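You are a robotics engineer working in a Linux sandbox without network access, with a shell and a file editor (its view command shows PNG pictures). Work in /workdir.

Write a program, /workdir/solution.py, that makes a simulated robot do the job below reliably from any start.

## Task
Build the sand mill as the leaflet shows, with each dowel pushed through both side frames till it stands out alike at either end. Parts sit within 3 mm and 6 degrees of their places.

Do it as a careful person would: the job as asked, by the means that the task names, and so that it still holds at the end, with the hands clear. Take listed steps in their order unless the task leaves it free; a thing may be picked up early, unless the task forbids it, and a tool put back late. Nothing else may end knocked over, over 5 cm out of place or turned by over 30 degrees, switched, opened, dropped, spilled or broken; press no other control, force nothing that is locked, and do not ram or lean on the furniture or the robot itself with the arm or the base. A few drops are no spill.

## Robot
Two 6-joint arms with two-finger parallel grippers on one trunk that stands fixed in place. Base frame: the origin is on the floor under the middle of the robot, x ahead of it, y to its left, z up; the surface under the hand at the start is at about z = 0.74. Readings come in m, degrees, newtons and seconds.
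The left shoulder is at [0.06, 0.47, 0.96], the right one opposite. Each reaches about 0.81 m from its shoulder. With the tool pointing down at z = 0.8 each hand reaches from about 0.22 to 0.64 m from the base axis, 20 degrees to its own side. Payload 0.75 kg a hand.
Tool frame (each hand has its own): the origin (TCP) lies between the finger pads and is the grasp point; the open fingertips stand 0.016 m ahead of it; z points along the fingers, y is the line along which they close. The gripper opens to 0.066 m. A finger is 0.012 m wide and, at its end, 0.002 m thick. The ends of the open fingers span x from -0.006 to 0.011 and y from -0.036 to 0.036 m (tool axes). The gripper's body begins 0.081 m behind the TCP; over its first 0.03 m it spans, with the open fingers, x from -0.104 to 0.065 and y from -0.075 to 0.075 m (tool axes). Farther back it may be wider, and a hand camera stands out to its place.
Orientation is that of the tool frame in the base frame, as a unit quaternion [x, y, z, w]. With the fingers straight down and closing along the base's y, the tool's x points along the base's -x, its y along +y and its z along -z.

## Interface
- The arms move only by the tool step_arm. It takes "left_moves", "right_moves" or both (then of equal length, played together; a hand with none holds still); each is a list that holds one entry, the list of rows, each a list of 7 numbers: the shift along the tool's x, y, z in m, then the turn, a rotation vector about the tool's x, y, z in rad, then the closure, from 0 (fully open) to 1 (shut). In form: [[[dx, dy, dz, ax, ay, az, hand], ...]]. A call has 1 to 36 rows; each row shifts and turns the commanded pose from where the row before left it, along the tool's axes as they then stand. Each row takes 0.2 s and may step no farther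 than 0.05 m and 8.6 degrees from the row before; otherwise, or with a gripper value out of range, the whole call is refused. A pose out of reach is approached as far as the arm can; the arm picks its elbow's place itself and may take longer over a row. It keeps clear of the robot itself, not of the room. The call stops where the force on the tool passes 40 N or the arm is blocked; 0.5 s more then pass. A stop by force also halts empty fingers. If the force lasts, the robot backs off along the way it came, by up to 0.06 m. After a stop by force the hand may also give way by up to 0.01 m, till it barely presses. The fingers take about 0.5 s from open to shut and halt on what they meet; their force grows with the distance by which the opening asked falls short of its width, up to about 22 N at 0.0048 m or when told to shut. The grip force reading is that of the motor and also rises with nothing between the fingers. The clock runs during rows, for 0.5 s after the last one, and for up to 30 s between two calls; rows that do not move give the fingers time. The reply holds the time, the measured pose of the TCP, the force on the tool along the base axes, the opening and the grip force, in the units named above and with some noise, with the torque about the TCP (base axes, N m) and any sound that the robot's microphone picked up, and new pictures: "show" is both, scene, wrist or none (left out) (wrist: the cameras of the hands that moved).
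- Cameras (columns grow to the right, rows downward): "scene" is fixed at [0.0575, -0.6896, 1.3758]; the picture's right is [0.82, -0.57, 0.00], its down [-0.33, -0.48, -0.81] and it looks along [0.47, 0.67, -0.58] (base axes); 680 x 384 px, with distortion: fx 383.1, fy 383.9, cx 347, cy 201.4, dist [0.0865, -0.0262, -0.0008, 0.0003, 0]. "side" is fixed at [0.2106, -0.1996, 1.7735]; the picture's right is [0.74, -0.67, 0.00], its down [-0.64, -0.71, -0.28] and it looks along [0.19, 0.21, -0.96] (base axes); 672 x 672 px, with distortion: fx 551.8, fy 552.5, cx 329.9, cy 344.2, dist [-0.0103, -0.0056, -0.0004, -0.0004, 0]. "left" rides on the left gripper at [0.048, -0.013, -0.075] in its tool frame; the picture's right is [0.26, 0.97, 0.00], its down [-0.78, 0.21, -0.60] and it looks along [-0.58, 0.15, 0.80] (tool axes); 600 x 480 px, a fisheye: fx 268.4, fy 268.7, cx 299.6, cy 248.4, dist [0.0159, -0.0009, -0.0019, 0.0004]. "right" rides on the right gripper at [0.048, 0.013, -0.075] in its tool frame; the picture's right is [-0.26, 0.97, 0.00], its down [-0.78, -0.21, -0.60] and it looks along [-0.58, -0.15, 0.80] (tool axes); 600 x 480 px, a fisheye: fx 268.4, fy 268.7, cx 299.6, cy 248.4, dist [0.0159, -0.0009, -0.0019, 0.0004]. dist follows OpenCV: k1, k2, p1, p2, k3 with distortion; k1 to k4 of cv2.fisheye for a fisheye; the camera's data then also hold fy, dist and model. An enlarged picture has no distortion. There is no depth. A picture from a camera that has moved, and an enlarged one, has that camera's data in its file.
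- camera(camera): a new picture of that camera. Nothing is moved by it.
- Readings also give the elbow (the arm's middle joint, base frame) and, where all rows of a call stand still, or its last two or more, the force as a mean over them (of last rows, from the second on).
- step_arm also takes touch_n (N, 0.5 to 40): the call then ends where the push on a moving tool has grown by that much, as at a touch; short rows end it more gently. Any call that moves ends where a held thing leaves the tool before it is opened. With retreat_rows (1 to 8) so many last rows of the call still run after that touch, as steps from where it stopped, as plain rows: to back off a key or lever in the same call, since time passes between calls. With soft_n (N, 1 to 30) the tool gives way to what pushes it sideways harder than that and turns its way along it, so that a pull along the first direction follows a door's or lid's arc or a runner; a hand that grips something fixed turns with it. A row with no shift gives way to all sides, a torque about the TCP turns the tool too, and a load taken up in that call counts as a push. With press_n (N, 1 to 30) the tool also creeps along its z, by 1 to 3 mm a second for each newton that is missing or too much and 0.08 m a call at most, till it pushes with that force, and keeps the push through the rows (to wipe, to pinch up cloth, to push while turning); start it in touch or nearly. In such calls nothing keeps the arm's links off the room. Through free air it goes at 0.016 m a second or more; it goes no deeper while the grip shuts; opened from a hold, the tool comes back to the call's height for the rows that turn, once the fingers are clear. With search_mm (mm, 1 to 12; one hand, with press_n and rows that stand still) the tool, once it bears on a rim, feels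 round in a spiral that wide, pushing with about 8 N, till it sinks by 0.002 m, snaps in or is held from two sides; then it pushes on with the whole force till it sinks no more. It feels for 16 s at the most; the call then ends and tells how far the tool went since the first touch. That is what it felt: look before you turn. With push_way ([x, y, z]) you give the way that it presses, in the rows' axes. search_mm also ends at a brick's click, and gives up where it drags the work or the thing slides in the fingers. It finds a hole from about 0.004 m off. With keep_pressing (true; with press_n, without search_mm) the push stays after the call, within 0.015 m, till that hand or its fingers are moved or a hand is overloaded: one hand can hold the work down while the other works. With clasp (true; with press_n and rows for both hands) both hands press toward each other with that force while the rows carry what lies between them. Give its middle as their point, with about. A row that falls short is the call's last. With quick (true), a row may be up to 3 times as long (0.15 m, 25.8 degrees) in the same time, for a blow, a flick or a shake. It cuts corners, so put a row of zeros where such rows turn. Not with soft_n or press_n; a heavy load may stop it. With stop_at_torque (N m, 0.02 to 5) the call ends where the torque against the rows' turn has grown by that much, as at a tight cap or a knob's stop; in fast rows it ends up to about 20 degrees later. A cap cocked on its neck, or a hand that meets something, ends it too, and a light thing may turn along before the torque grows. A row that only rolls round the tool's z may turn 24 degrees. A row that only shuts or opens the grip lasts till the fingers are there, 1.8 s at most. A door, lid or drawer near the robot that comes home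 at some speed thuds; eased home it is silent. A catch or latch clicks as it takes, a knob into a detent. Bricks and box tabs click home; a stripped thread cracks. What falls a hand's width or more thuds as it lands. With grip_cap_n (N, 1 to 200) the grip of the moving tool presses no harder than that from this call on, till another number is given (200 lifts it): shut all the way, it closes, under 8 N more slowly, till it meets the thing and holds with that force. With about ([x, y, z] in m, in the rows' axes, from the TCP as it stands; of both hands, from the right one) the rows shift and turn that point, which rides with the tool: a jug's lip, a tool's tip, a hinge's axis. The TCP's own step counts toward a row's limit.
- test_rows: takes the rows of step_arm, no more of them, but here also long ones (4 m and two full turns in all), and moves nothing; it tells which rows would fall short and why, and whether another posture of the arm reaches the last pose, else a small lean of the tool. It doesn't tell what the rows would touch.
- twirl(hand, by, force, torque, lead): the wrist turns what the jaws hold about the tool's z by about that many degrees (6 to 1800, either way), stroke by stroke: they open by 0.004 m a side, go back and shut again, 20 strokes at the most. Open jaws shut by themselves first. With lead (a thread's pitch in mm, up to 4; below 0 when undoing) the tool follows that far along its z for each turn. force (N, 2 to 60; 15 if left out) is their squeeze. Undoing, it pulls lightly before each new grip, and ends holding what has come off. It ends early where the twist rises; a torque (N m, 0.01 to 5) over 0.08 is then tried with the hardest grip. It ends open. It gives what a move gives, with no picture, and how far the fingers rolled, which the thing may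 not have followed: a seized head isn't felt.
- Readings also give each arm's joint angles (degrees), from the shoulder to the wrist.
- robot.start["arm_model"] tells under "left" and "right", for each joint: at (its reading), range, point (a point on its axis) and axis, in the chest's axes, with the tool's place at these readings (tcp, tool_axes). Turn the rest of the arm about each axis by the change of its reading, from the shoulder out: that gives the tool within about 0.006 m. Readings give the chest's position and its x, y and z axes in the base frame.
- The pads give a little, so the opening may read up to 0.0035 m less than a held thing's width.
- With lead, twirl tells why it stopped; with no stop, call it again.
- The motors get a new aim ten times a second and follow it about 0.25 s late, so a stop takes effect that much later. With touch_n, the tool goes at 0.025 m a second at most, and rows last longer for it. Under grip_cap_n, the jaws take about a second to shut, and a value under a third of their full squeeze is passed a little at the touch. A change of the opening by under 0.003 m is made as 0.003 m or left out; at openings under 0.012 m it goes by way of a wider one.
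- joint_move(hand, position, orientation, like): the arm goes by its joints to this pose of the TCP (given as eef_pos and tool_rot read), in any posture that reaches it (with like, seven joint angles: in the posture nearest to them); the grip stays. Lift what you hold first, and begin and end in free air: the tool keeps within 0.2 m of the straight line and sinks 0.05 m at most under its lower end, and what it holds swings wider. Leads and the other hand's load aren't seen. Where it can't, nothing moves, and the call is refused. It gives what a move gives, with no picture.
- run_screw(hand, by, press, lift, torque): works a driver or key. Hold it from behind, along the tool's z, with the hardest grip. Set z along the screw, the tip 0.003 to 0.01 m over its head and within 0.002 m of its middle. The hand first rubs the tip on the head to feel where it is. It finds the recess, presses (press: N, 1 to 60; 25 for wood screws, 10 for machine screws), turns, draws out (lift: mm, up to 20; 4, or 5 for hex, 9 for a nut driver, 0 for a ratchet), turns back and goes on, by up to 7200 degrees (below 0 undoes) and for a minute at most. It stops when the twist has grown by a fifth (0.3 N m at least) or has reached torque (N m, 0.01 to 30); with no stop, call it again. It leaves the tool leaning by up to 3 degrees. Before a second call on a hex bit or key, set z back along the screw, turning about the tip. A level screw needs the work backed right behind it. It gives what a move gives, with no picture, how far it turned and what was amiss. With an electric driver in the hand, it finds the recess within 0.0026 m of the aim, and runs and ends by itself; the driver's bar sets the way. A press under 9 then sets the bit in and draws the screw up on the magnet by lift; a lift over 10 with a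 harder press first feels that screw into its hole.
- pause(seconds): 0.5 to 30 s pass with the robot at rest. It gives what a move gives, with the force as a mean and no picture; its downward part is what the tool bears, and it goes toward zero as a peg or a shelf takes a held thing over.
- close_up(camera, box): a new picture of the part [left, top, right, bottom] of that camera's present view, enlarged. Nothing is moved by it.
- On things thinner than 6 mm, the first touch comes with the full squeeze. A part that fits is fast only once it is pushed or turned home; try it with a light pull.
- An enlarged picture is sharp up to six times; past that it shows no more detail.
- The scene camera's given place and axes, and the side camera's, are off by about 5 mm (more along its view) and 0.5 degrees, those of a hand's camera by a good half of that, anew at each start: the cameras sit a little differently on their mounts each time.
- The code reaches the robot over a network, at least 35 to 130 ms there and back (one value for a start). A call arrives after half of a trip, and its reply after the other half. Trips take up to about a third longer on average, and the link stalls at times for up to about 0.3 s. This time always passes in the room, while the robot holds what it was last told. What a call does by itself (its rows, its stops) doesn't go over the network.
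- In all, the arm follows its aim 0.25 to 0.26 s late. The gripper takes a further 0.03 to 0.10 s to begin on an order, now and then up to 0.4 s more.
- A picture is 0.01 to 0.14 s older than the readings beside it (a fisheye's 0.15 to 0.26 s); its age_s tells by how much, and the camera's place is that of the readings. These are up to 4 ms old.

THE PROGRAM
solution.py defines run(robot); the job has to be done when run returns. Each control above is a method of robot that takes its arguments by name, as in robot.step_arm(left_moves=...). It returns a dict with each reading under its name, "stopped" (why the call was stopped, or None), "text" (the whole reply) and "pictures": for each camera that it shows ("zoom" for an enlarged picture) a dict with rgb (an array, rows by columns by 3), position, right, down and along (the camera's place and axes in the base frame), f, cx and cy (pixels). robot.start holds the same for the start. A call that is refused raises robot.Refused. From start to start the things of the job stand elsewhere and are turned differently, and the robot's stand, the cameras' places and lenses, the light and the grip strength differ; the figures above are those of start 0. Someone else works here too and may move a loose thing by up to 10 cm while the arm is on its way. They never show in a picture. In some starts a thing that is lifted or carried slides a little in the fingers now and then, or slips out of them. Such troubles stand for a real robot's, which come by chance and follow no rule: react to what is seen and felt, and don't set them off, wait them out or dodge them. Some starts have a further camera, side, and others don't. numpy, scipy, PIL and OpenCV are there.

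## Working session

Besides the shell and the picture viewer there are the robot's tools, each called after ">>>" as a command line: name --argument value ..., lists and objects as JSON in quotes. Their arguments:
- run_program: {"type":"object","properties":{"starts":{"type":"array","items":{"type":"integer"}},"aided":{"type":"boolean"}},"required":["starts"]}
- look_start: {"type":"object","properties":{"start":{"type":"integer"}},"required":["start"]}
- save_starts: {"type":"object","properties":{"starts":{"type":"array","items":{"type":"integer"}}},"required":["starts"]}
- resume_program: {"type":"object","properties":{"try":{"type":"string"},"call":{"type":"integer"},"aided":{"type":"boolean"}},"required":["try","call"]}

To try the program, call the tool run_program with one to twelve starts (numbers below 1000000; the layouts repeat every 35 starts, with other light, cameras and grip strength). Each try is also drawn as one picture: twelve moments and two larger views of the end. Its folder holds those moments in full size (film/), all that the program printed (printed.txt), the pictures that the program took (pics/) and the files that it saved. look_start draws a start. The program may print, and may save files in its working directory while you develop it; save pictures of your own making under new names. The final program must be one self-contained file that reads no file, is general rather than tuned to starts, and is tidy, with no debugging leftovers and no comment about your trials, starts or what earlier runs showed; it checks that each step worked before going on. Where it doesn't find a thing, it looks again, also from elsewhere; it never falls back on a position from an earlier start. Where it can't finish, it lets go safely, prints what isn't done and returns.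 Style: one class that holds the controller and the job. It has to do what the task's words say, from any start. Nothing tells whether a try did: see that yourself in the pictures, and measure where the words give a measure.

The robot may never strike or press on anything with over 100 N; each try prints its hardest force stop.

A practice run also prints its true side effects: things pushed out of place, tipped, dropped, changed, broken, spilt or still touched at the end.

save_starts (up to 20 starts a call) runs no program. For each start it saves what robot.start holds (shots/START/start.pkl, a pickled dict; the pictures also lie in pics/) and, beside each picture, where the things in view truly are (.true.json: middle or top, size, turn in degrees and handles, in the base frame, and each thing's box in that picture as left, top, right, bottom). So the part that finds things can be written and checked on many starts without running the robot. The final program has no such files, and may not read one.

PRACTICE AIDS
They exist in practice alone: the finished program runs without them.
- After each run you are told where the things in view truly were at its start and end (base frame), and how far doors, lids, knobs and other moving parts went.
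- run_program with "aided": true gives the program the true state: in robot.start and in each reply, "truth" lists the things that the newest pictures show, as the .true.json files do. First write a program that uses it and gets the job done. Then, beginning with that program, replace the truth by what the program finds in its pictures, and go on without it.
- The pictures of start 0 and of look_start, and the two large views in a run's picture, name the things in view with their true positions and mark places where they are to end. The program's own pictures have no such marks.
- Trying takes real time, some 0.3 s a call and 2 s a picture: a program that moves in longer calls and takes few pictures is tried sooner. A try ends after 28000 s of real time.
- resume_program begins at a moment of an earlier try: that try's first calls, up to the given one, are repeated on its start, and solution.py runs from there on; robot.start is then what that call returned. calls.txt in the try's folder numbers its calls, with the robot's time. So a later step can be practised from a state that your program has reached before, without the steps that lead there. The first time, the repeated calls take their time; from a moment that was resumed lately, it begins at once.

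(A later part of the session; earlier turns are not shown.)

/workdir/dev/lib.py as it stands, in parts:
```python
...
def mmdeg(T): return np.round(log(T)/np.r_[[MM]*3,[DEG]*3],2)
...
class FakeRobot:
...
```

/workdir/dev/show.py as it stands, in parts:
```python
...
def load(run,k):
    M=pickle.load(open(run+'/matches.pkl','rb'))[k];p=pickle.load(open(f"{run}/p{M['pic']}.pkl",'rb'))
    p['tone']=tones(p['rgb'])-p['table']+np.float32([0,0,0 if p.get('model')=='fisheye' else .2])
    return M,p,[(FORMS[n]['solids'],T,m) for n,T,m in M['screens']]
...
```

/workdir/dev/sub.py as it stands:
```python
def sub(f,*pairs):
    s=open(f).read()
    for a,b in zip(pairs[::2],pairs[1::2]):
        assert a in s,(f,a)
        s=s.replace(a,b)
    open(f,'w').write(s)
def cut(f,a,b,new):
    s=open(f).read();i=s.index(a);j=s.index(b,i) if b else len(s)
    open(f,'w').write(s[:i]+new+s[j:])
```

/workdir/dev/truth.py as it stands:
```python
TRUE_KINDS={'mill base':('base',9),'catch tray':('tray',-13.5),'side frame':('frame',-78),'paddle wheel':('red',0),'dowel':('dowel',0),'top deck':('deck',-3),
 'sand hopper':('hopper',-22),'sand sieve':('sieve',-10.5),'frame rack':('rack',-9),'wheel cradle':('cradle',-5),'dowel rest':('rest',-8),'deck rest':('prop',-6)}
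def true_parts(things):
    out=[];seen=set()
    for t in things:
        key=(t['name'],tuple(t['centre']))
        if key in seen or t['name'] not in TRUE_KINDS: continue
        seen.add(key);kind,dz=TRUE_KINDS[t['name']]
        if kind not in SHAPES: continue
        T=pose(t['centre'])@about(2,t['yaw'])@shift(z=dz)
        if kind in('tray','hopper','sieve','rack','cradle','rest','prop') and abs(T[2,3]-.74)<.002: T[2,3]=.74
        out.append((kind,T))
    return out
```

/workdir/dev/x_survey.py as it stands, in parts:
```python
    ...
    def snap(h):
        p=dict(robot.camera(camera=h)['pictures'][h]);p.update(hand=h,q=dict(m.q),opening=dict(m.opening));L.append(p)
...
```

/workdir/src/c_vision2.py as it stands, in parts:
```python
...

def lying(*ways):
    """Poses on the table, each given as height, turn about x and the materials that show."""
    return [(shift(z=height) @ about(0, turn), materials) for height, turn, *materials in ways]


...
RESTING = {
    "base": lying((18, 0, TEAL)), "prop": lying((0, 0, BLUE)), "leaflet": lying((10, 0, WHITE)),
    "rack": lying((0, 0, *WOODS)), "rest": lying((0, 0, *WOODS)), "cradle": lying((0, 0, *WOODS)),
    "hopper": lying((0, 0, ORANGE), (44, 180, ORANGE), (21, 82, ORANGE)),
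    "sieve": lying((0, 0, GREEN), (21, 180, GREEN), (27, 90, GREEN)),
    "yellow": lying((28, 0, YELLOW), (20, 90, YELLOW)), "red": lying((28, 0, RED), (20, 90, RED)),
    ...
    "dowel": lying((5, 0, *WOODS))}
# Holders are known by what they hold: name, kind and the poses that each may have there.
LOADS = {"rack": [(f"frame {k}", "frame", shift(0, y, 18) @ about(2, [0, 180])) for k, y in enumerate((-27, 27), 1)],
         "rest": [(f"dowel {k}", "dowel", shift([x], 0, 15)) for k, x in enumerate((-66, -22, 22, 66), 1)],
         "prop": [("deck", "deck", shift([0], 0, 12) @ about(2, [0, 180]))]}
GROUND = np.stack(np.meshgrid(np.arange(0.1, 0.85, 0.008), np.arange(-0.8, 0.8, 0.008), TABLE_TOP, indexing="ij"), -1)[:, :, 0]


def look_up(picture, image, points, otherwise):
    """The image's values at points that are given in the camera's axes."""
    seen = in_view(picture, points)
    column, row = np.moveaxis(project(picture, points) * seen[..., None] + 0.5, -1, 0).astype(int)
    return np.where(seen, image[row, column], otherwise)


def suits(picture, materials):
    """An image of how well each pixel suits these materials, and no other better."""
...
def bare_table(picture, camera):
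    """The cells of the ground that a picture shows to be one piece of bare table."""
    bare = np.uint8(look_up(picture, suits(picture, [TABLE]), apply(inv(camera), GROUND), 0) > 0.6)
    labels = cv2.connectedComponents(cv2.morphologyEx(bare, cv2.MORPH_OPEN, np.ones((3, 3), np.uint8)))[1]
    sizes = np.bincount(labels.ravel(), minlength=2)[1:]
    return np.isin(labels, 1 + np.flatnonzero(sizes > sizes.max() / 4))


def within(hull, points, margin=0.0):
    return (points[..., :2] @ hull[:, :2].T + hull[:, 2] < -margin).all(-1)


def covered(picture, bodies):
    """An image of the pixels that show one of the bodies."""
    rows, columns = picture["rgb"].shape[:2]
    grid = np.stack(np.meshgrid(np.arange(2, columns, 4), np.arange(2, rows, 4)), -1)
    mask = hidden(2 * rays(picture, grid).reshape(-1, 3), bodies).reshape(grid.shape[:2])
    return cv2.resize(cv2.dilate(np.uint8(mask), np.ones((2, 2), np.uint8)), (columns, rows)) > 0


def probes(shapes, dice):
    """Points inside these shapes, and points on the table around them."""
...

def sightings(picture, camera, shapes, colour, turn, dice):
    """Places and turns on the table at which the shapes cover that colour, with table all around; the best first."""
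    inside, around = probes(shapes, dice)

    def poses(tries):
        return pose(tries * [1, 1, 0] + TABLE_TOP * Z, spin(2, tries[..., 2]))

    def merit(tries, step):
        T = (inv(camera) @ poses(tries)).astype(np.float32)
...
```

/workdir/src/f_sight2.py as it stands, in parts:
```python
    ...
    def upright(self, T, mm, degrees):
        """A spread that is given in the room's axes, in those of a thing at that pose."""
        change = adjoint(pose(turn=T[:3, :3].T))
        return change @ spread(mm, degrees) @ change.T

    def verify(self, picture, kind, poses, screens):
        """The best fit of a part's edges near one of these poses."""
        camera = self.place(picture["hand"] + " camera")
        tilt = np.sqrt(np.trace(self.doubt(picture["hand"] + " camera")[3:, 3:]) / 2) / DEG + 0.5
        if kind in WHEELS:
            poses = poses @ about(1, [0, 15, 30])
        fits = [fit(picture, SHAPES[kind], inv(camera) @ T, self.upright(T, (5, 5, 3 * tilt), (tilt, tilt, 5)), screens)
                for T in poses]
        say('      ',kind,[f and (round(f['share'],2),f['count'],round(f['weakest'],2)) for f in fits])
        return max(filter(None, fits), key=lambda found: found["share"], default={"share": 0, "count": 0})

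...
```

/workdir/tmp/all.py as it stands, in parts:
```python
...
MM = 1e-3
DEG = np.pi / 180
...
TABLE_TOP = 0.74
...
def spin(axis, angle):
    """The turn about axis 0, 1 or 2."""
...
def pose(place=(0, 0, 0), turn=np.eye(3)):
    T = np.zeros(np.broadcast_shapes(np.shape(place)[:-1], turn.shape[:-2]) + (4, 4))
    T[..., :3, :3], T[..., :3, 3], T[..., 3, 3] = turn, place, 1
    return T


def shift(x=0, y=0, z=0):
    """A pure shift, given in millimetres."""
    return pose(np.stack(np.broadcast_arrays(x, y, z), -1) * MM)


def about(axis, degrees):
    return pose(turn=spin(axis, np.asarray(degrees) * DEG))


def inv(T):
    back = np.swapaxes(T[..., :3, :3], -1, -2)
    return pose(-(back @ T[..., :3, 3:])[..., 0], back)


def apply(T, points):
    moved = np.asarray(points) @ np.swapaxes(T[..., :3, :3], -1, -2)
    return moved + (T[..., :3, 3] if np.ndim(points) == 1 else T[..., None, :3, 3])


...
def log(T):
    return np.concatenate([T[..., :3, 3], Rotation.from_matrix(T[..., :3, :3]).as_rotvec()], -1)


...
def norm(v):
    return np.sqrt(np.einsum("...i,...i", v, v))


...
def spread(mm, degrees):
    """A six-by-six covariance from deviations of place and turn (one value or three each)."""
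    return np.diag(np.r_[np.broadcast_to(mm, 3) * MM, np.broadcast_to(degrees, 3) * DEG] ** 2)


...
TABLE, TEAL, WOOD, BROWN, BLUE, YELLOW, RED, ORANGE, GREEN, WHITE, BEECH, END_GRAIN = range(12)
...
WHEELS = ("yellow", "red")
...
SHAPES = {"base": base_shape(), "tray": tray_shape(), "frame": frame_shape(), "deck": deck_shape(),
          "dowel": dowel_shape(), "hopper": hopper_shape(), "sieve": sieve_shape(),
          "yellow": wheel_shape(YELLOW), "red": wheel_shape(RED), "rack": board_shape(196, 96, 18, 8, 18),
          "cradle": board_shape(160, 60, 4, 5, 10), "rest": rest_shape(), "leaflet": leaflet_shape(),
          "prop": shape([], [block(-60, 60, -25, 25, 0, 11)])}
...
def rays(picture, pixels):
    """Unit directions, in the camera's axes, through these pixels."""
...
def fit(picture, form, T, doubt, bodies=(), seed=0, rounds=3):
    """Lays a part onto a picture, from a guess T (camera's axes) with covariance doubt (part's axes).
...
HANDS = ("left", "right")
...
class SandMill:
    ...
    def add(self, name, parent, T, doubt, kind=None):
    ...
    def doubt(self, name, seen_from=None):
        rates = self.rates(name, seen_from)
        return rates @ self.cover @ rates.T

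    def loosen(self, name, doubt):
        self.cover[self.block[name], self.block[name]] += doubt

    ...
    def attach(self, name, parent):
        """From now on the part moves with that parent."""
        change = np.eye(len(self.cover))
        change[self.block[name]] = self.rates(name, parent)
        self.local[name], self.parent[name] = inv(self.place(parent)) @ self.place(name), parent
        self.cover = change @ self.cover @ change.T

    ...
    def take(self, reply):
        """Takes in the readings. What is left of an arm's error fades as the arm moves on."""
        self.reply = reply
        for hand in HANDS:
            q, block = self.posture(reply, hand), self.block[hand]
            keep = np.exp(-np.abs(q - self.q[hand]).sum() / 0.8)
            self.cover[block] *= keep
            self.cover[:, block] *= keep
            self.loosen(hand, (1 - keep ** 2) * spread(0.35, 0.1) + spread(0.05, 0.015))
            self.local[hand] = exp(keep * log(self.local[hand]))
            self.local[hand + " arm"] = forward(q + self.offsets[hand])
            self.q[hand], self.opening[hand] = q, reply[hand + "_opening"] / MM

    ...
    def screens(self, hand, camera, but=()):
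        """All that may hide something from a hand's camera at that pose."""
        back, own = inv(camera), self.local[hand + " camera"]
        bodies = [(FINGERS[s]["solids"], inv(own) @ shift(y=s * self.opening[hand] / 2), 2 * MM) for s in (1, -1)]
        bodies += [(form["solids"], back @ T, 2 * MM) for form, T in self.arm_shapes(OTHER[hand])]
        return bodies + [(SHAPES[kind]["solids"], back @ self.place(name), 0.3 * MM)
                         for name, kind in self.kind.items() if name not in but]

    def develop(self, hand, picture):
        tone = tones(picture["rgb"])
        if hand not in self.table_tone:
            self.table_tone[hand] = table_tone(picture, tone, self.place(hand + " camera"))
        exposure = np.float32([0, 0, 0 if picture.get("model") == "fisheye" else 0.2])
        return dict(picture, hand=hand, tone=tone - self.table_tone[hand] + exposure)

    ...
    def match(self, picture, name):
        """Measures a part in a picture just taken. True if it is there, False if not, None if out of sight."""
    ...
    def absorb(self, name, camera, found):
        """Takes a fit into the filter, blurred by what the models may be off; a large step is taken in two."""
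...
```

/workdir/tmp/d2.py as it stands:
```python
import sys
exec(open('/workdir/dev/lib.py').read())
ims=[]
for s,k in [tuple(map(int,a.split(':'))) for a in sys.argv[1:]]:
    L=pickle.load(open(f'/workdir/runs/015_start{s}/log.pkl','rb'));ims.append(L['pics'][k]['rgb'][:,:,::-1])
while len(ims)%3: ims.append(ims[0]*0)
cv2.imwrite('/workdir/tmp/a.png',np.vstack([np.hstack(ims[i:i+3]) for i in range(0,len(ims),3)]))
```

```bash
cd /workdir && cat > tmp/e.py <<'E'
exec(open('dev/sub.py').read())
cut('src/c_vision2.py','def sightings(',None,'''def sightings(views, shapes, turn, hull, dice):
    """Poses on the table at which the shapes cover their colour in all views, with table all around; the best first."""
    inside, around = map(np.float32, probes(shapes, dice))

    def poses(tries):
        return pose(tries * [1, 1, 0] + TABLE_TOP * Z, spin(2, tries[..., 2]))

    def merit(tries, step):
        total, world = 0, np.float32(poses(tries))
        for view in views:
            T = np.float32(inv(view["eye"])) @ world
            total += look_up(view, view["colour"], apply(T, inside[::step]), 0).mean(-1)
            total += look_up(view, view["table"], apply(T, around[::step]), 0).mean(-1)
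        return total

    ways = [rays(view, np.argwhere(view["colour"] > 0.2)[:, ::-1]) @ view["eye"][:3, :3].T for view in views]
    eyes = np.repeat([view["eye"][:3, 3] for view in views], list(map(len, ways)), 0)
    some = dice.integers(max(len(eyes), 1), size=50000 * bool(len(eyes)))
    eyes, ways, points = eyes[some], np.vstack(ways)[some], inside[dice.integers(len(inside), size=len(some))]
    hits = eyes + ways * ((TABLE_TOP + points[:, 2] - eyes[:, 2]) / np.minimum(ways[:, 2], -0.1))[:, None]
    turns = dice.uniform(-turn, turn, len(hits)) * DEG
    tries = np.c_[(hits - (spin(2, turns) @ points[..., None])[..., 0])[:, :2], turns]
    tries = tries[within(hull, tries)][:4000]
    if not len(tries):
        return []
    size = np.array([1, 1, norm(around).mean()])

    def distinct(tries, merits, apart, count):
        kept = []
        for k in np.argsort(-merits):
            if len(kept) < count and all(norm((tries[k] - tries[kept]) * size) > apart * size[2]):
                kept.append(k)
        return tries[kept]

    best = distinct(tries, merit(tries, 4), 0.7, 10)
    for scatter in (0.25, 0.15, 0.08, 0.04, 0.02):
        tries = best[:, None] + dice.normal(0, scatter * size[2], (len(best), 50, 3)) / size * (np.arange(50) > 0)[:, None]
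        merits = merit(tries, 1)
        best = np.take_along_axis(tries, np.argsort(-merits)[:, :4, None], 1).mean(1)
    merits = merits.max(1)
    good = merits > max(0.1, 0.6 * merits.max())
    say('   merits',np.round(np.sort(merits)[::-1],2))
    return poses(distinct(best[good], merits[good], 0.3, 3))
''')
cut('src/f_sight2.py','    def verify(',None,'''    def snap(self, hand):
        """A picture, kept together with the readings that go with it."""
        return dict(self.develop(hand, self.robot.camera(camera=hand)["pictures"][hand]), reply=self.reply)

    def revisit(self, views):
        """Goes through earlier pictures, with the arms thought back to where they were."""
        present = self.reply
        for view in views:
            self.take(view["reply"])
            view["eye"] = self.place(view["hand"] + " camera")
            view["tilt"] = np.sqrt(np.trace(self.doubt(view["hand"] + " camera")[3:, 3:]) / 2) / DEG + 0.5
            yield view
        self.take(present)

    def verify(self, views, kind, poses, beside):
        """Fits a part's edges near each of these poses. For the best pose: the evidence, the pose, and each view's fit."""
        def fits(T):
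            return [fit(view, SHAPES[kind], inv(view["eye"]) @ T, self.upright(T, 2 + 2 * view["tilt"], (view["tilt"],) * 2 + (5,)),
                        view["screens"] + [(form["solids"], inv(view["eye"]) @ place, 0.3 * MM) for form, place in beside])
                    for view in views]

        tried = [(T, fits(T)) for T in (poses @ about(1, [0, 15, 30]) if kind in WHEELS else poses)]
        evidence = [sum(map(support, found)) for _, found in tried]
        say('      ',kind,np.round(evidence,1),[f and (round(float(f['share']),2),f['count']) for f in tried[np.argmax(evidence)][1]])
        return max(evidence), *tried[np.argmax(evidence)]

    def search(self, views, name, kind, rests, hull):
        """Searches pictures for a thing, or for a holder with its load, in one of these poses. True if it is found."""
        members, best = LOADS.get(kind, [(name, kind, np.eye(4)[None])]), (NEEDED_SUPPORT,)
        for rest, materials in rests:
            for view in self.revisit(views):
                view["screens"] = self.screens(view["hand"], view["eye"])
                alike = [(SHAPES[other]["solids"], inv(view["eye"]) @ self.place(thing), 3 * MM)
                         for thing, other in self.kind.items() if other == "leaflet" or RESTING[other][0][1] == materials]
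                colour, taken = suits(view, materials) - 0.4, covered(view, view["screens"])
                view["colour"] = np.where(covered(view, alike), 0, np.where(taken, np.maximum(colour, 0), colour))
                view["table"] = np.where(taken, 0, 0.4 * (suits(view, [TABLE]) - 0.6))
            shapes = [(SHAPES[part], rest @ poses[0]) for _, part, poses in members] + [(SHAPES[kind], rest)] * (kind in LOADS)
            for T in sightings(views, shapes, 30 if kind == "leaflet" else 180, hull, self.dice):
                placed = [(form, T @ local) for form, local in shapes]
                checks = [self.verify(views, part, T @ rest @ poses, placed[:k] + placed[k + 1:])
                          for k, (_, part, poses) in enumerate(members)]
                evidence = sum(max(check[0], 0) for check in checks)
                say('   sighting',name,'%.1f'%evidence,mmdeg(T)[[0,1,5]])
                if evidence > best[0]:
                    best = (evidence, T @ rest, checks)
        if len(best) == 1:
            return False
        _, T, checks = best
        loose = 3 * (kind in (*WHEELS, "leaflet") or len(rests) > 1)
        self.add(name, None, T, self.upright(T, (40, 40, 0.4 + loose), (0.15 + loose, 0.15 + loose, 20)), kind)
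        for (member, part, _), (evidence, place, fits) in zip(members, checks):
            if evidence > 0:
                if kind in LOADS:
                    self.add(member, name, inv(T) @ place, spread((0.7, 1.5, 0.5), 0.6), part)
                elif kind in WHEELS:
                    self.local[name] = place
                    self.loosen(name, spread(0, (0, 10, 0)))
                order = np.argsort([-support(found) for found in fits])
                for k, view in zip(range(len(views)), self.revisit([views[k] for k in order] + views[:0])):
                    if k:
                        self.match(view, member)
                    else:
                        self.absorb(member, view["hand"] + " camera", fits[order[0]])
                self.attach(member, None)
        return True
''')
sub('src/f_sight2.py','for k, view in zip(range(len(views)), self.revisit([views[k] for k in order] + views[:0])):','for k, view in enumerate(self.revisit([views[k] for k in order])):')
sub('src/c_vision2.py','def look_up(','''def support(found):
    """How much a fit speaks for the part being there."""
    return np.sqrt(found["count"]) * (found["share"] - 0.5) if found else 0.0


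def look_up(''','GROUND = ','NEEDED_SUPPORT = 1.5\nGROUND = ')
E
python3 tmp/e.py
cat > tmp/d1.py <<'E'
import sys
A=sys.argv[1:]
exec(open('/workdir/dev/lib.py').read())
np.set_printoptions(precision=1)
V='v' in A
def say(*a):
    if V: print(*a)
ORDER=["base","prop","leaflet","rack","rest","hopper","sieve","yellow","red","tray","cradle"]
SandMill.posture0=SandMill.posture
SandMill.posture=lambda s,r,h:r['q'][h] if 'q' in r else s.posture0(r,h)
for s in [int(a) for a in A if a.isdigit()]:
    L=pickle.load(open(f'/workdir/runs/015_start{s}/log.pkl','rb'));m=SandMill(FakeRobot(L['start']));t=time.process_time();views=[]
    for p in L['pics']:
        r={'q':p['q'],**{h+'_opening':p['opening'][h]*MM for h in HANDS}};m.take(r);views.append(dict(m.develop(p['hand'],p),reply=r))
    room=ConvexHull(GROUND.reshape(-1,3)[:,:2]).equations
    for v in (views[0],views[4],views[1],views[5]):
        if m.search([v],'base','base',RESTING['base'],room): break
    for v in m.revisit([views[k] for k in(0,4,1,5,3,7,2,6)]): say('  cal',m.match(v,'base'))
    for v in m.revisit(views): m.bare|=bare_table(v,v['eye'])
    hull=ConvexHull(GROUND[m.bare][:,:2]).equations
    for n in ORDER[1:]: m.search(views,n,n,RESTING[n][:1],hull)
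    P=true_parts(layout_things(s));out=[];E=[]
    for n,kind in m.kind.items():
        c=[inv(T)@m.place(n) for k,T in P if k==kind.replace('yellow','red')]
        if not c: 
            if kind=='leaflet': out.append(f"leaflet {mmdeg(m.place(n))[[0,1,2,3,4,5]].round()}")
            continue
        D=min(c,key=lambda D:norm(D[:3,3]));e=norm(D[:3,3])/MM;ax=np.degrees(np.arccos(min(1,abs(D[1,1]) if kind not in('frame','deck') else D[1,1]))) if kind not in('hopper','sieve') else 0
        E.append(e)
        if e>10 or ax>3: out.append(f"{n} {e:.0f}mm {ax:.0f}d")
    print(s,len(m.kind),'%.0fs'%(time.process_time()-t),'med %.1f'%np.median(E),[n for n in ORDER if n not in m.kind],*out,'table',GROUND[m.bare].min(0)[:2]/MM,GROUND[m.bare].max(0)[:2]/MM)
E
export OMP_NUM_THREADS=1 OPENBLAS_NUM_THREADS=1; python3 tmp/d1.py 0 1 3 4 5 > tmp/o1 & python3 tmp/d1.py 6 7 8 9 10 11 >tmp/o2; wait; cat tmp/o1 tmp/o2
```

```text
0 16 12s med 2.6 ['leaflet', 'tray'] red 5mm 3d table [ 260. -592.] [844. 696.]
1 13 12s med 3.0 ['rest'] leaflet [730. -79. 756.  -2.   2.  -3.] table [ 260. -648.] [844. 648.]
3 11 11s med 6.4 ['leaflet', 'rest', 'tray'] table [ 212. -640.] [844. 656.]
4 13 11s med 5.9 ['rest'] leaflet [ 752. -106.  741.    0.   -1.   -1.] table [ 244. -696.] [844. 592.]
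5 18 12s med 3.3 [] leaflet [762. 124. 755.  -0.   2.   2.] table [ 300. -544.] [844. 744.]
6 16 12s med 3.8 ['leaflet', 'tray'] table [ 260. -600.] [844. 696.]
7 11 11s med 2.2 ['leaflet', 'rest', 'tray'] red 4mm 4d table [ 204. -600.] [844. 696.]
8 18 13s med 1.9 [] leaflet [ 705. -140.  758.   -0.    2.   -6.] tray 3mm 5d table [ 252. -648.] [844. 648.]
9 13 11s med 3.8 ['rest'] leaflet [ 734. -118.  754.    0.    2.   -6.] table [ 252. -696.] [844. 600.]
10 11 11s med 1.3 ['leaflet', 'rest', 'tray'] table [ 204. -744.] [844. 552.]
11 12 11s med 3.2 ['rest', 'tray'] leaflet [647. 131. 745.  -1.   2.  16.] table [ 212. -552.] [844. 744.]
```

```bash
cd /workdir && export OMP_NUM_THREADS=1 OPENBLAS_NUM_THREADS=1; python3 tmp/d1.py 3 v | cut -c1-190; python3 tmp/d2.py 3:0 3:1 3:4 3:5 6:0 6:1
```

```text
   merits [0.3 0.3 0.3 0.3 0.2 0.2 0.2 0.2 0.1 0.1]
       base [5.7] [(0.92, 183)]
   sighting base 5.7 [356.9 -87.  179.4]
       base [5.7] [(0.92, 183)]
   sighting base 5.7 [354.4 -86.  178.3]
       base [5.7] [(0.92, 183)]
   sighting base 5.7 [366.6 -81.5  -5.8]
  cal True
  cal True
  cal None
  cal True
  cal True
  cal True
  cal None
  cal None
   merits [3.  3.  2.9 2.9 2.4 2.4 2.4 2.4 1.6 1.3]
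       deck [36.2 26.3] [(0.79, 266), (0.9, 50), None, (0.85, 56), (0.9, 196), (0.9, 262), (0.96, 205), (0.96, 258)]
   sighting prop 36.2 [ 530.9 -297.2  -72.7]
       deck [26. 36.] [(0.79, 266), (0.9, 49), None, (0.83, 56), (0.9, 196), (0.9, 262), (0.96, 205), (0.96, 258)]
   sighting prop 36.0 [ 532.4 -291.4  110.9]
       deck [-16.8 -15.7] [(0.29, 263), None, None, None, (0.33, 160), (0.31, 262), (0.3, 220), (0.24, 258)]
   sighting prop 0.0 [ 548.5 -335.1  113.8]
   merits [2.  1.9 1.8 1.8 1.7 1.7 1.7 1.7 1.6 1.6]
       leaflet [-18.3] [None, (0.14, 50), (0.16, 47), None, (0.21, 81), (0.14, 100), (0.18, 122), (0.18, 126)]
   sighting leaflet 0.0 [ 848.6 -442.2   37.4]
       leaflet [0.3] [(0.7, 78), (0.58, 105), (0.4, 86), (0.6, 40), (0.49, 80), (0.55, 105), (0.43, 90), (0.22, 39)]
   sighting leaflet 0.3 [660.    3.4   1.9]
       leaflet [-8.4] [None, None, None, None, None, (0.17, 51), (0.09, 79), (0.18, 61)]
   sighting leaflet 0.0 [ 775.1 -730.4   45.6]
   merits [4.  4.  3.9 3.8 3.7 2.9 2.8 2.8 2.6 2.5]
       frame [37.7 20.5] [(0.73, 189), (0.81, 443), (0.78, 432), (0.81, 263), (0.9, 234), (0.86, 459), None, (0.82, 98)]
       frame [25.2 10.9] [(0.78, 107), (0.76, 293), (0.76, 271), (0.82, 188), None, (0.8, 275), (0.89, 126), None]
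   sighting rack 62.8 [587.6 264.8 -89. ]
       frame [ 8.1 19.5] [(0.77, 93), (0.66, 279), (0.64, 303), (0.67, 244), None, (0.78, 272), (0.9, 130), None]
       frame [22.4 38.2] [(0.76, 189), (0.81, 443), (0.79, 432), (0.81, 263), (0.9, 231), (0.86, 482), None, (0.82, 96)]
   sighting rack 57.6 [588.4 264.2  89.8]
       frame [-16.8 -11.7] [(0.28, 138), (0.38, 266), (0.31, 451), (0.44, 320), (0.41, 205), (0.42, 256), None, (0.53, 95)]
       frame [-2.8 -4.9] [(0.45, 126), (0.45, 393), (0.44, 312), (0.49, 237), (0.53, 30), (0.49, 416), None, None]
   sighting rack 0.0 [ 575.4  291.8 -110.2]
   merits [2.  2.  1.9 1.7 1.5 1.  1.  1.  1.  0.9]
       dowel [-1.8] [(0.35, 18), None, None, None, (0.36, 18), None, None, (0.37, 19)]
       dowel [0.] [None, None, None, None, None, None, None, None]
       dowel [-2.] [None, None, None, None, (0.55, 18), None, None, (0.2, 52)]
       dowel [-0.6] [None, None, None, None, (0.73, 20), None, None, (0.35, 108)]
   sighting rest 0.0 [ 409.5 -263.2  -93.4]
       dowel [-0.8] [None, None, None, None, (0.73, 20), None, None, (0.33, 114)]
       dowel [-2.5] [None, None, None, None, (0.5, 18), None, None, (0.21, 70)]
       dowel [-0.3] [None, None, None, None, (0.43, 17), None, None, None]
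       dowel [-1.7] [(0.38, 18), None, None, None, (0.36, 18), None, None, (0.37, 19)]
   sighting rest 0.0 [ 411.6 -265.2   85.2]
       dowel [-2.2] [None, None, None, None, (0.5, 18), None, None, (0.3, 113)]
       dowel [-3.8] [None, None, None, None, (0.34, 19), None, None, (0.15, 81)]
       dowel [-1.3] [(0.36, 17), None, None, None, (0.31, 17), None, None, (0.52, 20)]
       dowel [-2.3] [(0.3, 19), None, None, None, None, (0.4, 18), None, (0.28, 19)]
   sighting rest 0.0 [ 409.1 -265.5   67.6]
   merits [1.1 1.1 1.1 1.1 1.1 1.1 1.1 1.1 1.  1. ]
       hopper [4.] [(0.74, 69), None, None, (0.71, 93), None, None, None, None]
   sighting hopper 4.0 [372.5 436.4 177.9]
       hopper [4.] [(0.75, 68), None, None, (0.71, 95), None, None, None, None]
   sighting hopper 4.0 [ 372.5  436.3 -111. ]
       hopper [4.] [(0.74, 68), None, None, (0.71, 93), None, None, None, None]
   sighting hopper 4.0 [ 372.3  436.3 -171.7]
   merits [2.4 2.4 2.4 2.4 2.4 2.4 2.4 2.4 2.3 2.3]
       sieve [9.4] [(0.87, 63), (0.81, 42), None, (0.85, 46), (0.78, 51), None, None, None]
   sighting sieve 9.4 [446.6 380.9  23.5]
       sieve [7.8] [(0.88, 64), (0.8, 42), None, (0.66, 43), (0.76, 53), None, None, None]
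   sighting sieve 7.8 [448.5 382.8 153.9]
       sieve [9.3] [(0.87, 63), (0.8, 43), None, (0.83, 46), (0.79, 53), None, None, None]
   sighting sieve 9.3 [ 447.6  383.  -171.5]
   merits [2.2 2.1 2.1 2.  2.  1.9 1.9 1.9 1.8 1.8]
       yellow [8.3 3.1 4.2] [(0.62, 112), None, None, (0.72, 69), (0.8, 93), None, None, (0.74, 95)]
   sighting yellow 8.3 [448.2  40.1 112.8]
       yellow [8.3 3.3 4.3] [(0.6, 112), None, None, (0.72, 68), (0.8, 93), None, None, (0.75, 95)]
   sighting yellow 8.3 [447.1  40.3 -67.4]
       yellow [2.9 0.6 5. ] [(0.51, 102), None, None, (0.89, 83), (0.52, 114), (0.61, 18), None, (0.56, 107)]
   sighting yellow 5.0 [448.5  42.5 -88.7]
   merits [4.7 4.7 4.7 4.7 4.7 4.6 4.6 4.6 4.5 4.4]
       red [18.7  3.6  6.5] [(0.78, 61), (0.78, 96), (0.81, 96), None, (0.88, 94), (0.83, 96), (0.67, 90), (0.9, 30)]
   sighting red 18.7 [ 578.   -92.8 -107.5]
       red [18.6  7.   3.6] [(0.78, 61), (0.78, 96), (0.8, 95), None, (0.88, 94), (0.83, 96), (0.67, 90), (0.9, 30)]
   sighting red 18.6 [578.1 -91.4  62.3]
       red [16.9  3.3  4. ] [(0.78, 61), (0.78, 96), (0.8, 96), None, (0.87, 94), (0.83, 96), (0.67, 90), (0.57, 51)]
   sighting red 16.9 [571.6 -90.9  76.1]
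   merits [2.2 2.2 2.1 2.1 2.  2.  1.9 1.9 1.9 1.9]
       tray [-16.6] [(0.22, 128), (0.25, 128), (0.21, 80), None, (0.14, 70), (0.24, 128), (0.29, 81), None]
   sighting tray 0.0 [712.8  47.1  35.4]
       tray [-5.2] [(0.38, 100), (0.38, 93), (0.54, 73), None, (0.38, 47), (0.35, 100), (0.43, 128), None]
   sighting tray 0.0 [687.3  75.3 109.4]
       tray [-9.2] [(0.34, 44), (0.44, 65), (0.25, 73), None, (0.23, 44), (0.3, 44), (0.29, 128), None]
   sighting tray 0.0 [723.1  52.    0.9]
   merits [2.8 2.8 2.8 2.8 2.8 2.8 2.4 2.1 1.2 0.9]
       cradle [13.1] [(0.89, 54), None, None, None, (0.92, 78), (0.91, 57), None, (0.89, 78)]
   sighting cradle 13.1 [ 412.  -267.4  -88.4]
       cradle [13.1] [(0.89, 54), None, None, None, (0.92, 78), (0.91, 57), None, (0.89, 78)]
   sighting cradle 13.1 [ 412.4 -265.4   89.9]
       cradle [11.] [(0.86, 50), None, None, None, (0.91, 78), (0.92, 57), None, (0.7, 78)]
   sighting cradle 11.0 [ 411.9 -288.1  -89.3]
3 11 12s med 6.4 ['leaflet', 'rest', 'tray'] table [ 212. -640.] [844. 656.]
```

View /workdir/tmp/a.png

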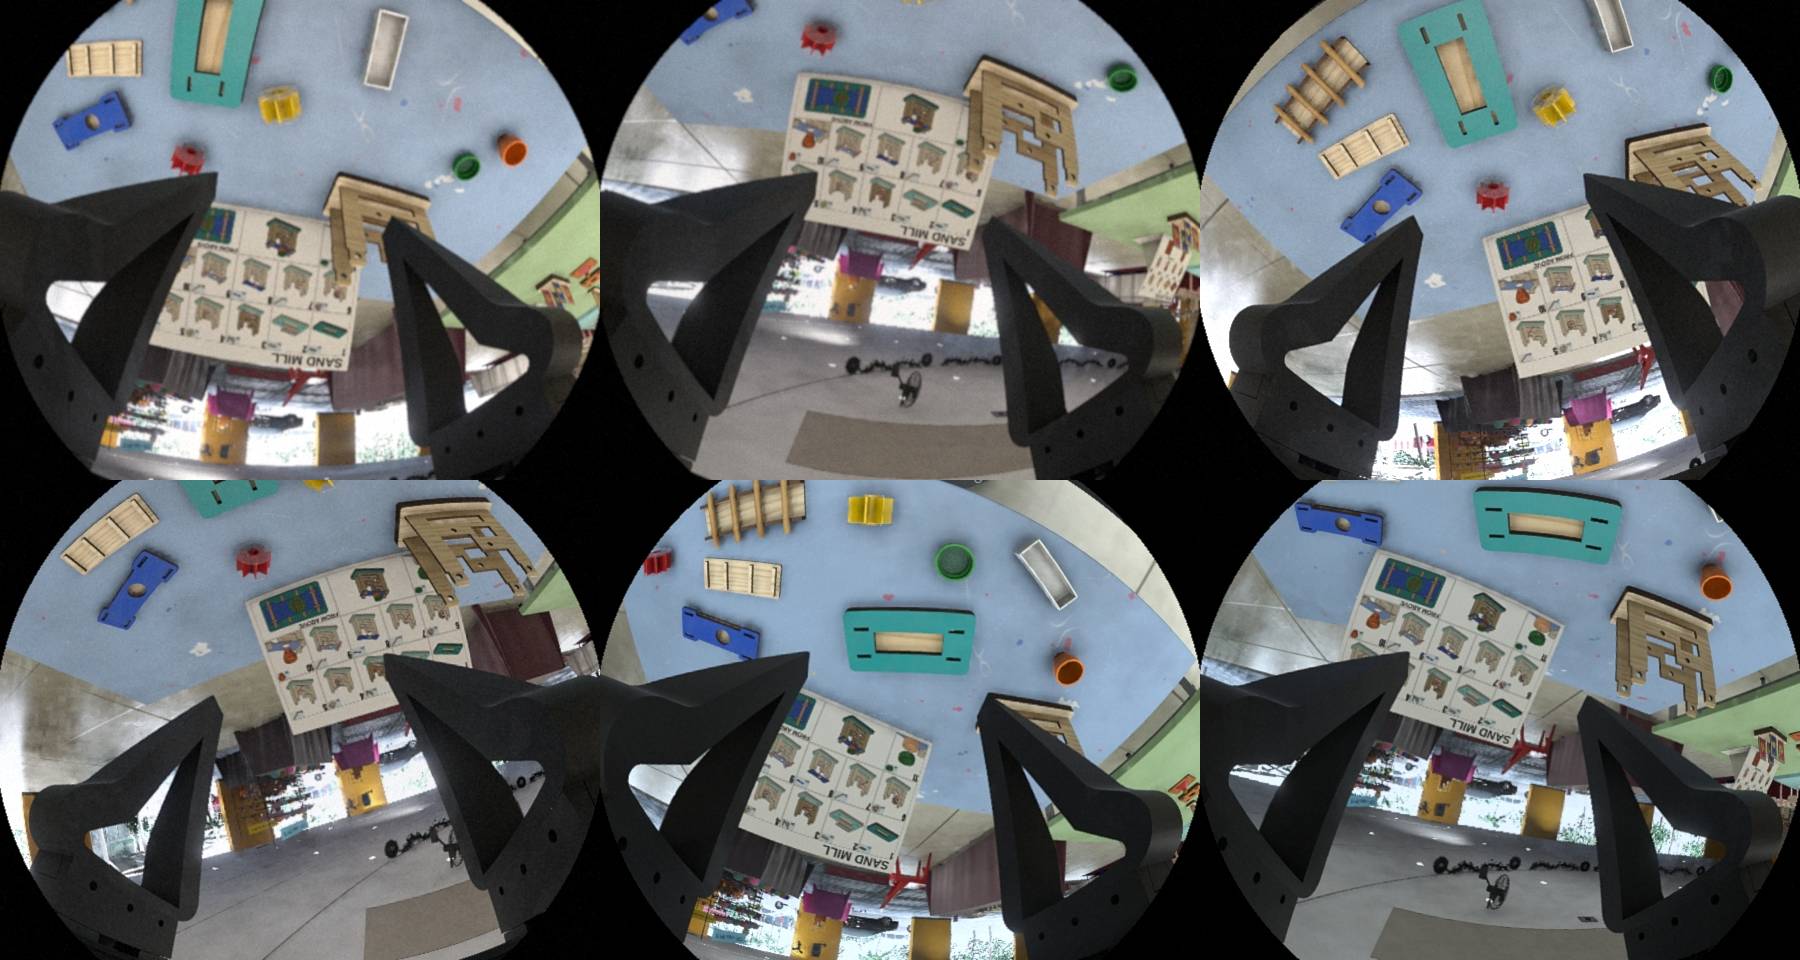

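```bash
cd /workdir && cat > tmp/e.py <<'E'
exec(open('dev/sub.py').read())
sub('src/c_vision2.py','''        total, world = 0, np.float32(poses(tries))
        for view in views:
            T = np.float32(inv(view["eye"])) @ world
            total += look_up(view, view["colour"], apply(T, inside[::step]), 0).mean(-1)
            total += look_up(view, view["table"], apply(T, around[::step]), 0).mean(-1)
        return total
''','''        total, seen, world = 0, 0.5, np.float32(poses(tries))
        for view in views:
            T = np.float32(inv(view["eye"])) @ world
            colour = look_up(view, view["colour"], apply(T, inside[::step]), 0)
            total += colour.mean(-1) + look_up(view, view["table"], apply(T, around[::step]), 0).mean(-1)
            seen += (colour != 0).mean(-1)
        return total / seen
''','max(0.1, 0.6 * merits.max())','max(0.1, 0.5 * merits.max())','distinct(best[good], merits[good], 0.3, 3)','distinct(best[good], merits[good], 0.3, 4)')
sub('src/f_sight2.py','''            return [fit(view, SHAPES[kind], inv(view["eye"]) @ T, self.upright(T, 2 + 2 * view["tilt"], (view["tilt"],) * 2 + (5,)),''',
'''            return [fit(view, SHAPES[kind], inv(view["eye"]) @ T,
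                        self.upright(T, np.add((far, far, 2), 2 * view["tilt"]), (view["tilt"], view["tilt"], 5)),''',
'''        def fits(T):''','''        far = 40 if kind == "leaflet" else 3

        def fits(T):''')
sub('tmp/d1.py','"rack","rest","hopper","sieve","yellow","red","tray","cradle"','"rack","cradle","rest","hopper","sieve","yellow","red","tray"')
E
python3 tmp/e.py
export OMP_NUM_THREADS=1 OPENBLAS_NUM_THREADS=1; python3 tmp/d1.py 0 1 3 4 5 v > tmp/o1 & python3 tmp/d1.py 6 7 8 9 10 11 v >tmp/o2; wait; cat tmp/o1 tmp/o2 | grep -E "^[0-9]"; cat tmp/o1 tmp/o2 | grep -E "ing leaflet" | awk '{printf "%s ",$3}'
```

```text
0 17 13s med 2.5 ['sieve'] leaflet [748. 107. 752.   0.   1.  -2.] red 5mm 3d tray 414mm 85d table [ 260. -592.] [844. 696.]
1 17 14s med 4.3 ['sieve'] leaflet [744. -13. 743.   1.  -1.   7.] tray 9mm 3d table [ 252. -640.] [844. 656.]
3 17 13s med 7.1 ['leaflet'] table [ 212. -640.] [844. 656.]
4 16 13s med 5.0 ['leaflet', 'sieve'] table [ 252. -696.] [844. 600.]
5 16 13s med 1.7 ['cradle', 'sieve'] leaflet [767. 208. 749.  -1.   0.   2.] table [ 300. -544.] [844. 744.]
6 17 13s med 5.3 ['sieve'] leaflet [686.  20. 749.   0.   1. -12.] table [ 260. -600.] [844. 696.]
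7 12 13s med 3.2 ['leaflet', 'rest'] red 5mm 3d table [ 204. -600.] [844. 696.]
8 18 14s med 1.9 [] leaflet [727. -61. 749.   0.   1. -12.] tray 5mm 6d table [ 252. -648.] [844. 648.]
9 16 12s med 2.7 ['leaflet', 'sieve'] table [ 252. -696.] [844. 600.]
10 11 12s med 1.2 ['leaflet', 'rest', 'sieve'] table [ 204. -744.] [844. 552.]
11 12 12s med 4.7 ['rest', 'sieve'] leaflet [670.  56. 742.  -0.   1.  16.] table [ 204. -544.] [844. 752.]
0.0 0.0 21.1 0.0 0.0 0.0 16.3 0.0 0.0 0.0 0.0 0.0 0.0 0.0 0.0 0.0 0.0 0.0 16.2 0.0 0.0 0.0 0.0 6.9 0.0 0.0 0.0 0.0 0.0 0.0 13.9 15.0 0.0 0.0 0.0 0.0 0.0 0.0 0.0 0.0 0.0 8.5 0.0 0.0 
```

```bash
cd /workdir && cat > tmp/e.py <<'E'
exec(open('dev/sub.py').read())
cut('src/c_vision2.py','def lying(','# Holders are known','''def lying(materials, *ways):
    """Poses on the table, each given as height, tilt about x, and how far either way its turn about z matters."""
    return [(shift(z=height) @ about(0, tilt), turn, materials) for height, tilt, turn in ways]


# The first of each thing's poses is the one that it is laid out in.
WOODS = [WOOD, BROWN, BEECH, END_GRAIN]
RESTING = {
    "base": lying([TEAL], (18, 0, 90)), "prop": lying([BLUE], (0, 0, 90)), "leaflet": lying([WHITE], (10, 0, 30)),
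    "rack": lying(WOODS, (0, 0, 90)), "cradle": lying(WOODS, (0, 0, 90)), "rest": lying(WOODS, (0, 0, 90)),
    "hopper": lying([ORANGE], (0, 0, 0), (44, 180, 0), (17, 70, 180)),
    "sieve": lying([GREEN], (0, 0, 0), (21, 180, 0), (27, 90, 180)),
    "yellow": lying([YELLOW], (28, 0, 90), (20, 90, 0)), "red": lying([RED], (28, 0, 90), (20, 90, 0)),
    "tray": lying([WHITE], (0, 0, 90), (27, 180, 90), (19, 90, 180)),
    "frame": lying(WOODS, (3, 90, 180), (3, -90, 180)), "dowel": lying(WOODS, (5, 0, 90)),
    "deck": lying([BLUE], (0, 0, 180)) + lying(WOODS, (6, 180, 180))}
''')
sub('src/c_vision2.py','''    size = np.array([1, 1, norm(around).mean()])
''','''    radius = norm(around - around.mean(0)).mean()
''','''norm((tries[k] - tries[kept]) * size) > apart * size[2]''','''norm((tries[k] - tries[kept]) * [1, 1, radius]) > apart * radius''',
'''        tries = best[:, None] + dice.normal(0, scatter * size[2], (len(best), 50, 3)) / size * (np.arange(50) > 0)[:, None]
''','''        tries = best[:, None] + dice.normal(0, scatter, (len(best), 50, 3)) * [radius, radius, turn > 0]
        tries[:, 0] = best
''','0.3, 4)','0.3, 8)','0.7, 10)','0.7, 12)')
sub('src/f_sight2.py','for rest, materials in rests','for rest, turn, materials in rests','RESTING[other][0][1] ==','RESTING[other][0][2] ==','30 if kind == "leaflet" else 180','turn')
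E
python3 tmp/e.py
export OMP_NUM_THREADS=1 OPENBLAS_NUM_THREADS=1; python3 tmp/d1.py 0 1 3 4 5 v > tmp/o1 & python3 tmp/d1.py 6 7 8 9 10 11 v >tmp/o2; wait; cat tmp/o1 tmp/o2 | grep -E "^[0-9]"; cat tmp/o1 | grep -E "ing leaflet|^[0-9]" | cut -c20-60 | head -40
```

```text
0 18 17s med 3.4 [] leaflet [749. 106. 753.   0.   1.  -2.] red 6mm 3d tray 461mm 84d table [ 260. -592.] [844. 696.]
1 18 19s med 2.4 [] leaflet [749. -97. 745.   0.   0.   6.] table [ 252. -640.] [844. 648.]
3 18 15s med 8.5 [] deck 10mm 0d leaflet [673.  53. 749.  -0.   2.   3.] table [ 212. -640.] [844. 656.]
4 18 15s med 5.9 [] leaflet [742. -70. 750.   0.   1.   0.] table [ 252. -696.] [844. 600.]
5 13 16s med 2.3 ['rest'] leaflet [769. 208. 750.  -0.   0.   2.] cradle 145mm 3d table [ 300. -552.] [844. 744.]
6 18 15s med 4.4 [] leaflet [686.  25. 747.   0.   2. -11.] table [ 252. -592.] [844. 704.]
7 17 16s med 5.5 [] leaflet [678.  59. 750.   0.   2.  -3.] tray 479mm 8d table [ 204. -600.] [844. 696.]
8 18 15s med 4.4 [] leaflet [717. -53. 751.  -0.   1.  -6.] table [ 252. -648.] [844. 648.]
9 18 14s med 1.7 [] leaflet [745. -43. 752.   1.   0.  -5.] table [ 252. -696.] [844. 600.]
10 18 18s med 2.7 [] leaflet [688. -43. 746.   0.   1.  -7.] table [ 204. -744.] [844. 552.]
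11 18 16s med 4.9 [] leaflet [666.  50. 748.  -3.   0.  14.] tray 535mm 24d table [ 204. -552.] [844. 744.]
 0.0 [ 738.5 -730.3   32.2]
 0.0 [767.1 109.5 -40.4]
 21.4 [724.8  21.8  -2.9]
 0.0 [ 859.5 -223.3  -54.3]
 0.0 [ 706.  -449.7   -3.3]
 3.4 [741.  194.5 -36.2]
 0.0 [ 782.1 -466.2   36.4]
 0.0 [ 670.6 -297.1    7.9]
 leaflet [749. 106. 753.   0.   1.  -2.] 
 0.0 [ 700.6 -726.1   41.2]
 0.0 [ 693.2 -671.9   -3.6]
 16.5 [694.3  37.2  -4.5]
 16.3 [707.3  11.3  11.2]
 16.6 [718.6 -74.2   2.8]
 0.0 [ 884.9 -514.4  -62.2]
 15.3 [699.7 -93.2  18.4]
 0.0 [ 714.3 -195.8   -4.7]
 leaflet [749. -97. 745.   0.   0.   6.] 
 0.0 [ 726.3 -759.7   39.5]
 0.0 [ 645.4 -683.    -2.4]
 0.0 [ 802.9 -622.7  -51.6]
 0.0 [ 657.3 -424.     4.9]
 9.8 [646.  -33.5   1.7]
 0.0 [683.7  66.7 -37.8]
 0.0 [ 864.9 -226.2  -63.8]
 0.0 [ 642.  -385.3  -27.1]
 deck 10mm 0d leaflet [673.  53. 749.  -0
 0.0 [ 751.8 -807.6   40.7]
 0.0 [ 707.8 -736.4   15.6]
 0.0 [ 675.8 -711.1   37.4]
 0.0 [ 591.1 -682.7  -22.1]
 0.0 [ 689.5 -633.9   -6.3]
 18.6 [715.8 -32.3   2.2]
 12.3 [ 719.9 -179.8   -5.1]
 0.0 [ 840.  -235.3  -39.8]
 leaflet [742. -70. 750.   0.   1.   0.] 
 0.0 [ 729.4 -679.5   -2.8]
 16.8 [744.  113.9  -1.4]
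 0.0 [824.5 225.1 -51.3]
 4.6 [828.5 187.9 -26.1]
```

```bash
cd /workdir && cat tmp/o1 tmp/o2 | awk '/ tray \[|ing tray|^[0-9]/' | awk '/^[0-9]/{if($1==0||$1==7||$1==11)printf "%s%s\n",b,$1; b=""; next}{b=b $0 "\n"}' | cut -c1-150 | grep -v "tray 0.0" | grep -v "tray \[-"; cat tmp/o1 | awk '/ cradle \[|ing cradle|^[0-9]/' | awk '/^[0-9]/{if($1==5)printf "%s%s\n",b,$1; b=""; next}{b=b $0 "\n"}' | cut -c1-150;  python3 tmp/d2.py 0:0 0:3 0:4 7:0 7:3 5:4
```

```text
       tray [10.3] [(0.91, 30), (0.82, 73), (0.73, 68), None, (0.75, 67), (0.49, 70), (0.66, 94), None]
   sighting tray 10.3 [769.7 -50.3 -92.8]
       tray [0.2] [None, (0.51, 36), (0.49, 30), None, (0.74, 31), (0.58, 35), (0.39, 99), (0.44, 65)]
   sighting tray 0.2 [799.7 -91.2  -4.5]
       tray [5.2] [(0.61, 100), None, None, (0.8, 109), (0.59, 100), None, None, None]
   sighting tray 5.2 [377.8 177.4  -5.3]
       tray [0.] [None, None, None, None, None, None, None, None]
0
       tray [10.8] [(0.82, 44), (0.76, 66), (0.76, 69), None, (0.74, 65), (0.74, 68), (0.55, 84), None]
   sighting tray 10.8 [695.2 -25.9  87.7]
       tray [5.4] [(0.93, 108), None, None, (0.71, 20), None, None, None, None]
   sighting tray 5.4 [261.9 189.1  78.7]
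7
       tray [1.9] [(0.49, 73), (0.46, 81), (0.47, 83), None, None, (0.56, 78), (0.73, 78), None]
   sighting tray 1.9 [662.1 140.8 -74.8]
       tray [1.6] [(0.6, 44), None, None, (0.65, 44), None, None, None, None]
   sighting tray 1.6 [320.9 553.6 -98.4]
       tray [1.6] [(0.61, 44), None, None, (0.63, 44), None, None, None, None]
   sighting tray 1.6 [320.8 551.6  81.3]
       tray [1.5] [(0.6, 44), None, None, (0.63, 44), None, None, None, None]
   sighting tray 1.5 [323.  570.1  81.6]
11
       cradle [-8.4] [(0.03, 23), (0.03, 23), (0.05, 17), None, None, (0.03, 19), None, None]
   sighting cradle 0.0 [561.8 114.   46.3]
       cradle [-12.] [(0.02, 31), (0.02, 28), (0.04, 27), None, None, (0.01, 27), (0.04, 16), None]
   sighting cradle 0.0 [566.  122.3  61.8]
       cradle [-12.3] [(0.04, 17), (0.1, 36), (0.09, 42), None, (0.11, 42), (0.07, 42), None, None]
   sighting cradle 0.0 [632.9 -72.7 -95. ]
       cradle [-11.8] [(0.02, 19), (0.09, 34), (0.1, 36), None, (0.13, 38), (0.08, 39), None, None]
   sighting cradle 0.0 [632.2 -77.2  85.2]
       cradle [0.] [None, None, None, None, None, None, None, None]
   sighting cradle 0.0 [565.1 130.9   3.7]
       cradle [-4.] [(0.02, 17), (0.03, 18), None, None, None, None, None, None]
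   sighting cradle 0.0 [583.8 121.8  41.3]
       cradle [4.7] [(0.64, 78), None, None, (0.56, 59), (0.68, 78), None, None, (0.65, 78)]
   sighting cradle 4.7 [370.8 -85.2  88.8]
       cradle [4.7] [(0.69, 78), None, None, (0.59, 68), (0.66, 78), None, None, (0.6, 78)]
   sighting cradle 4.7 [371.4 -56.3 -91.9]
5
```

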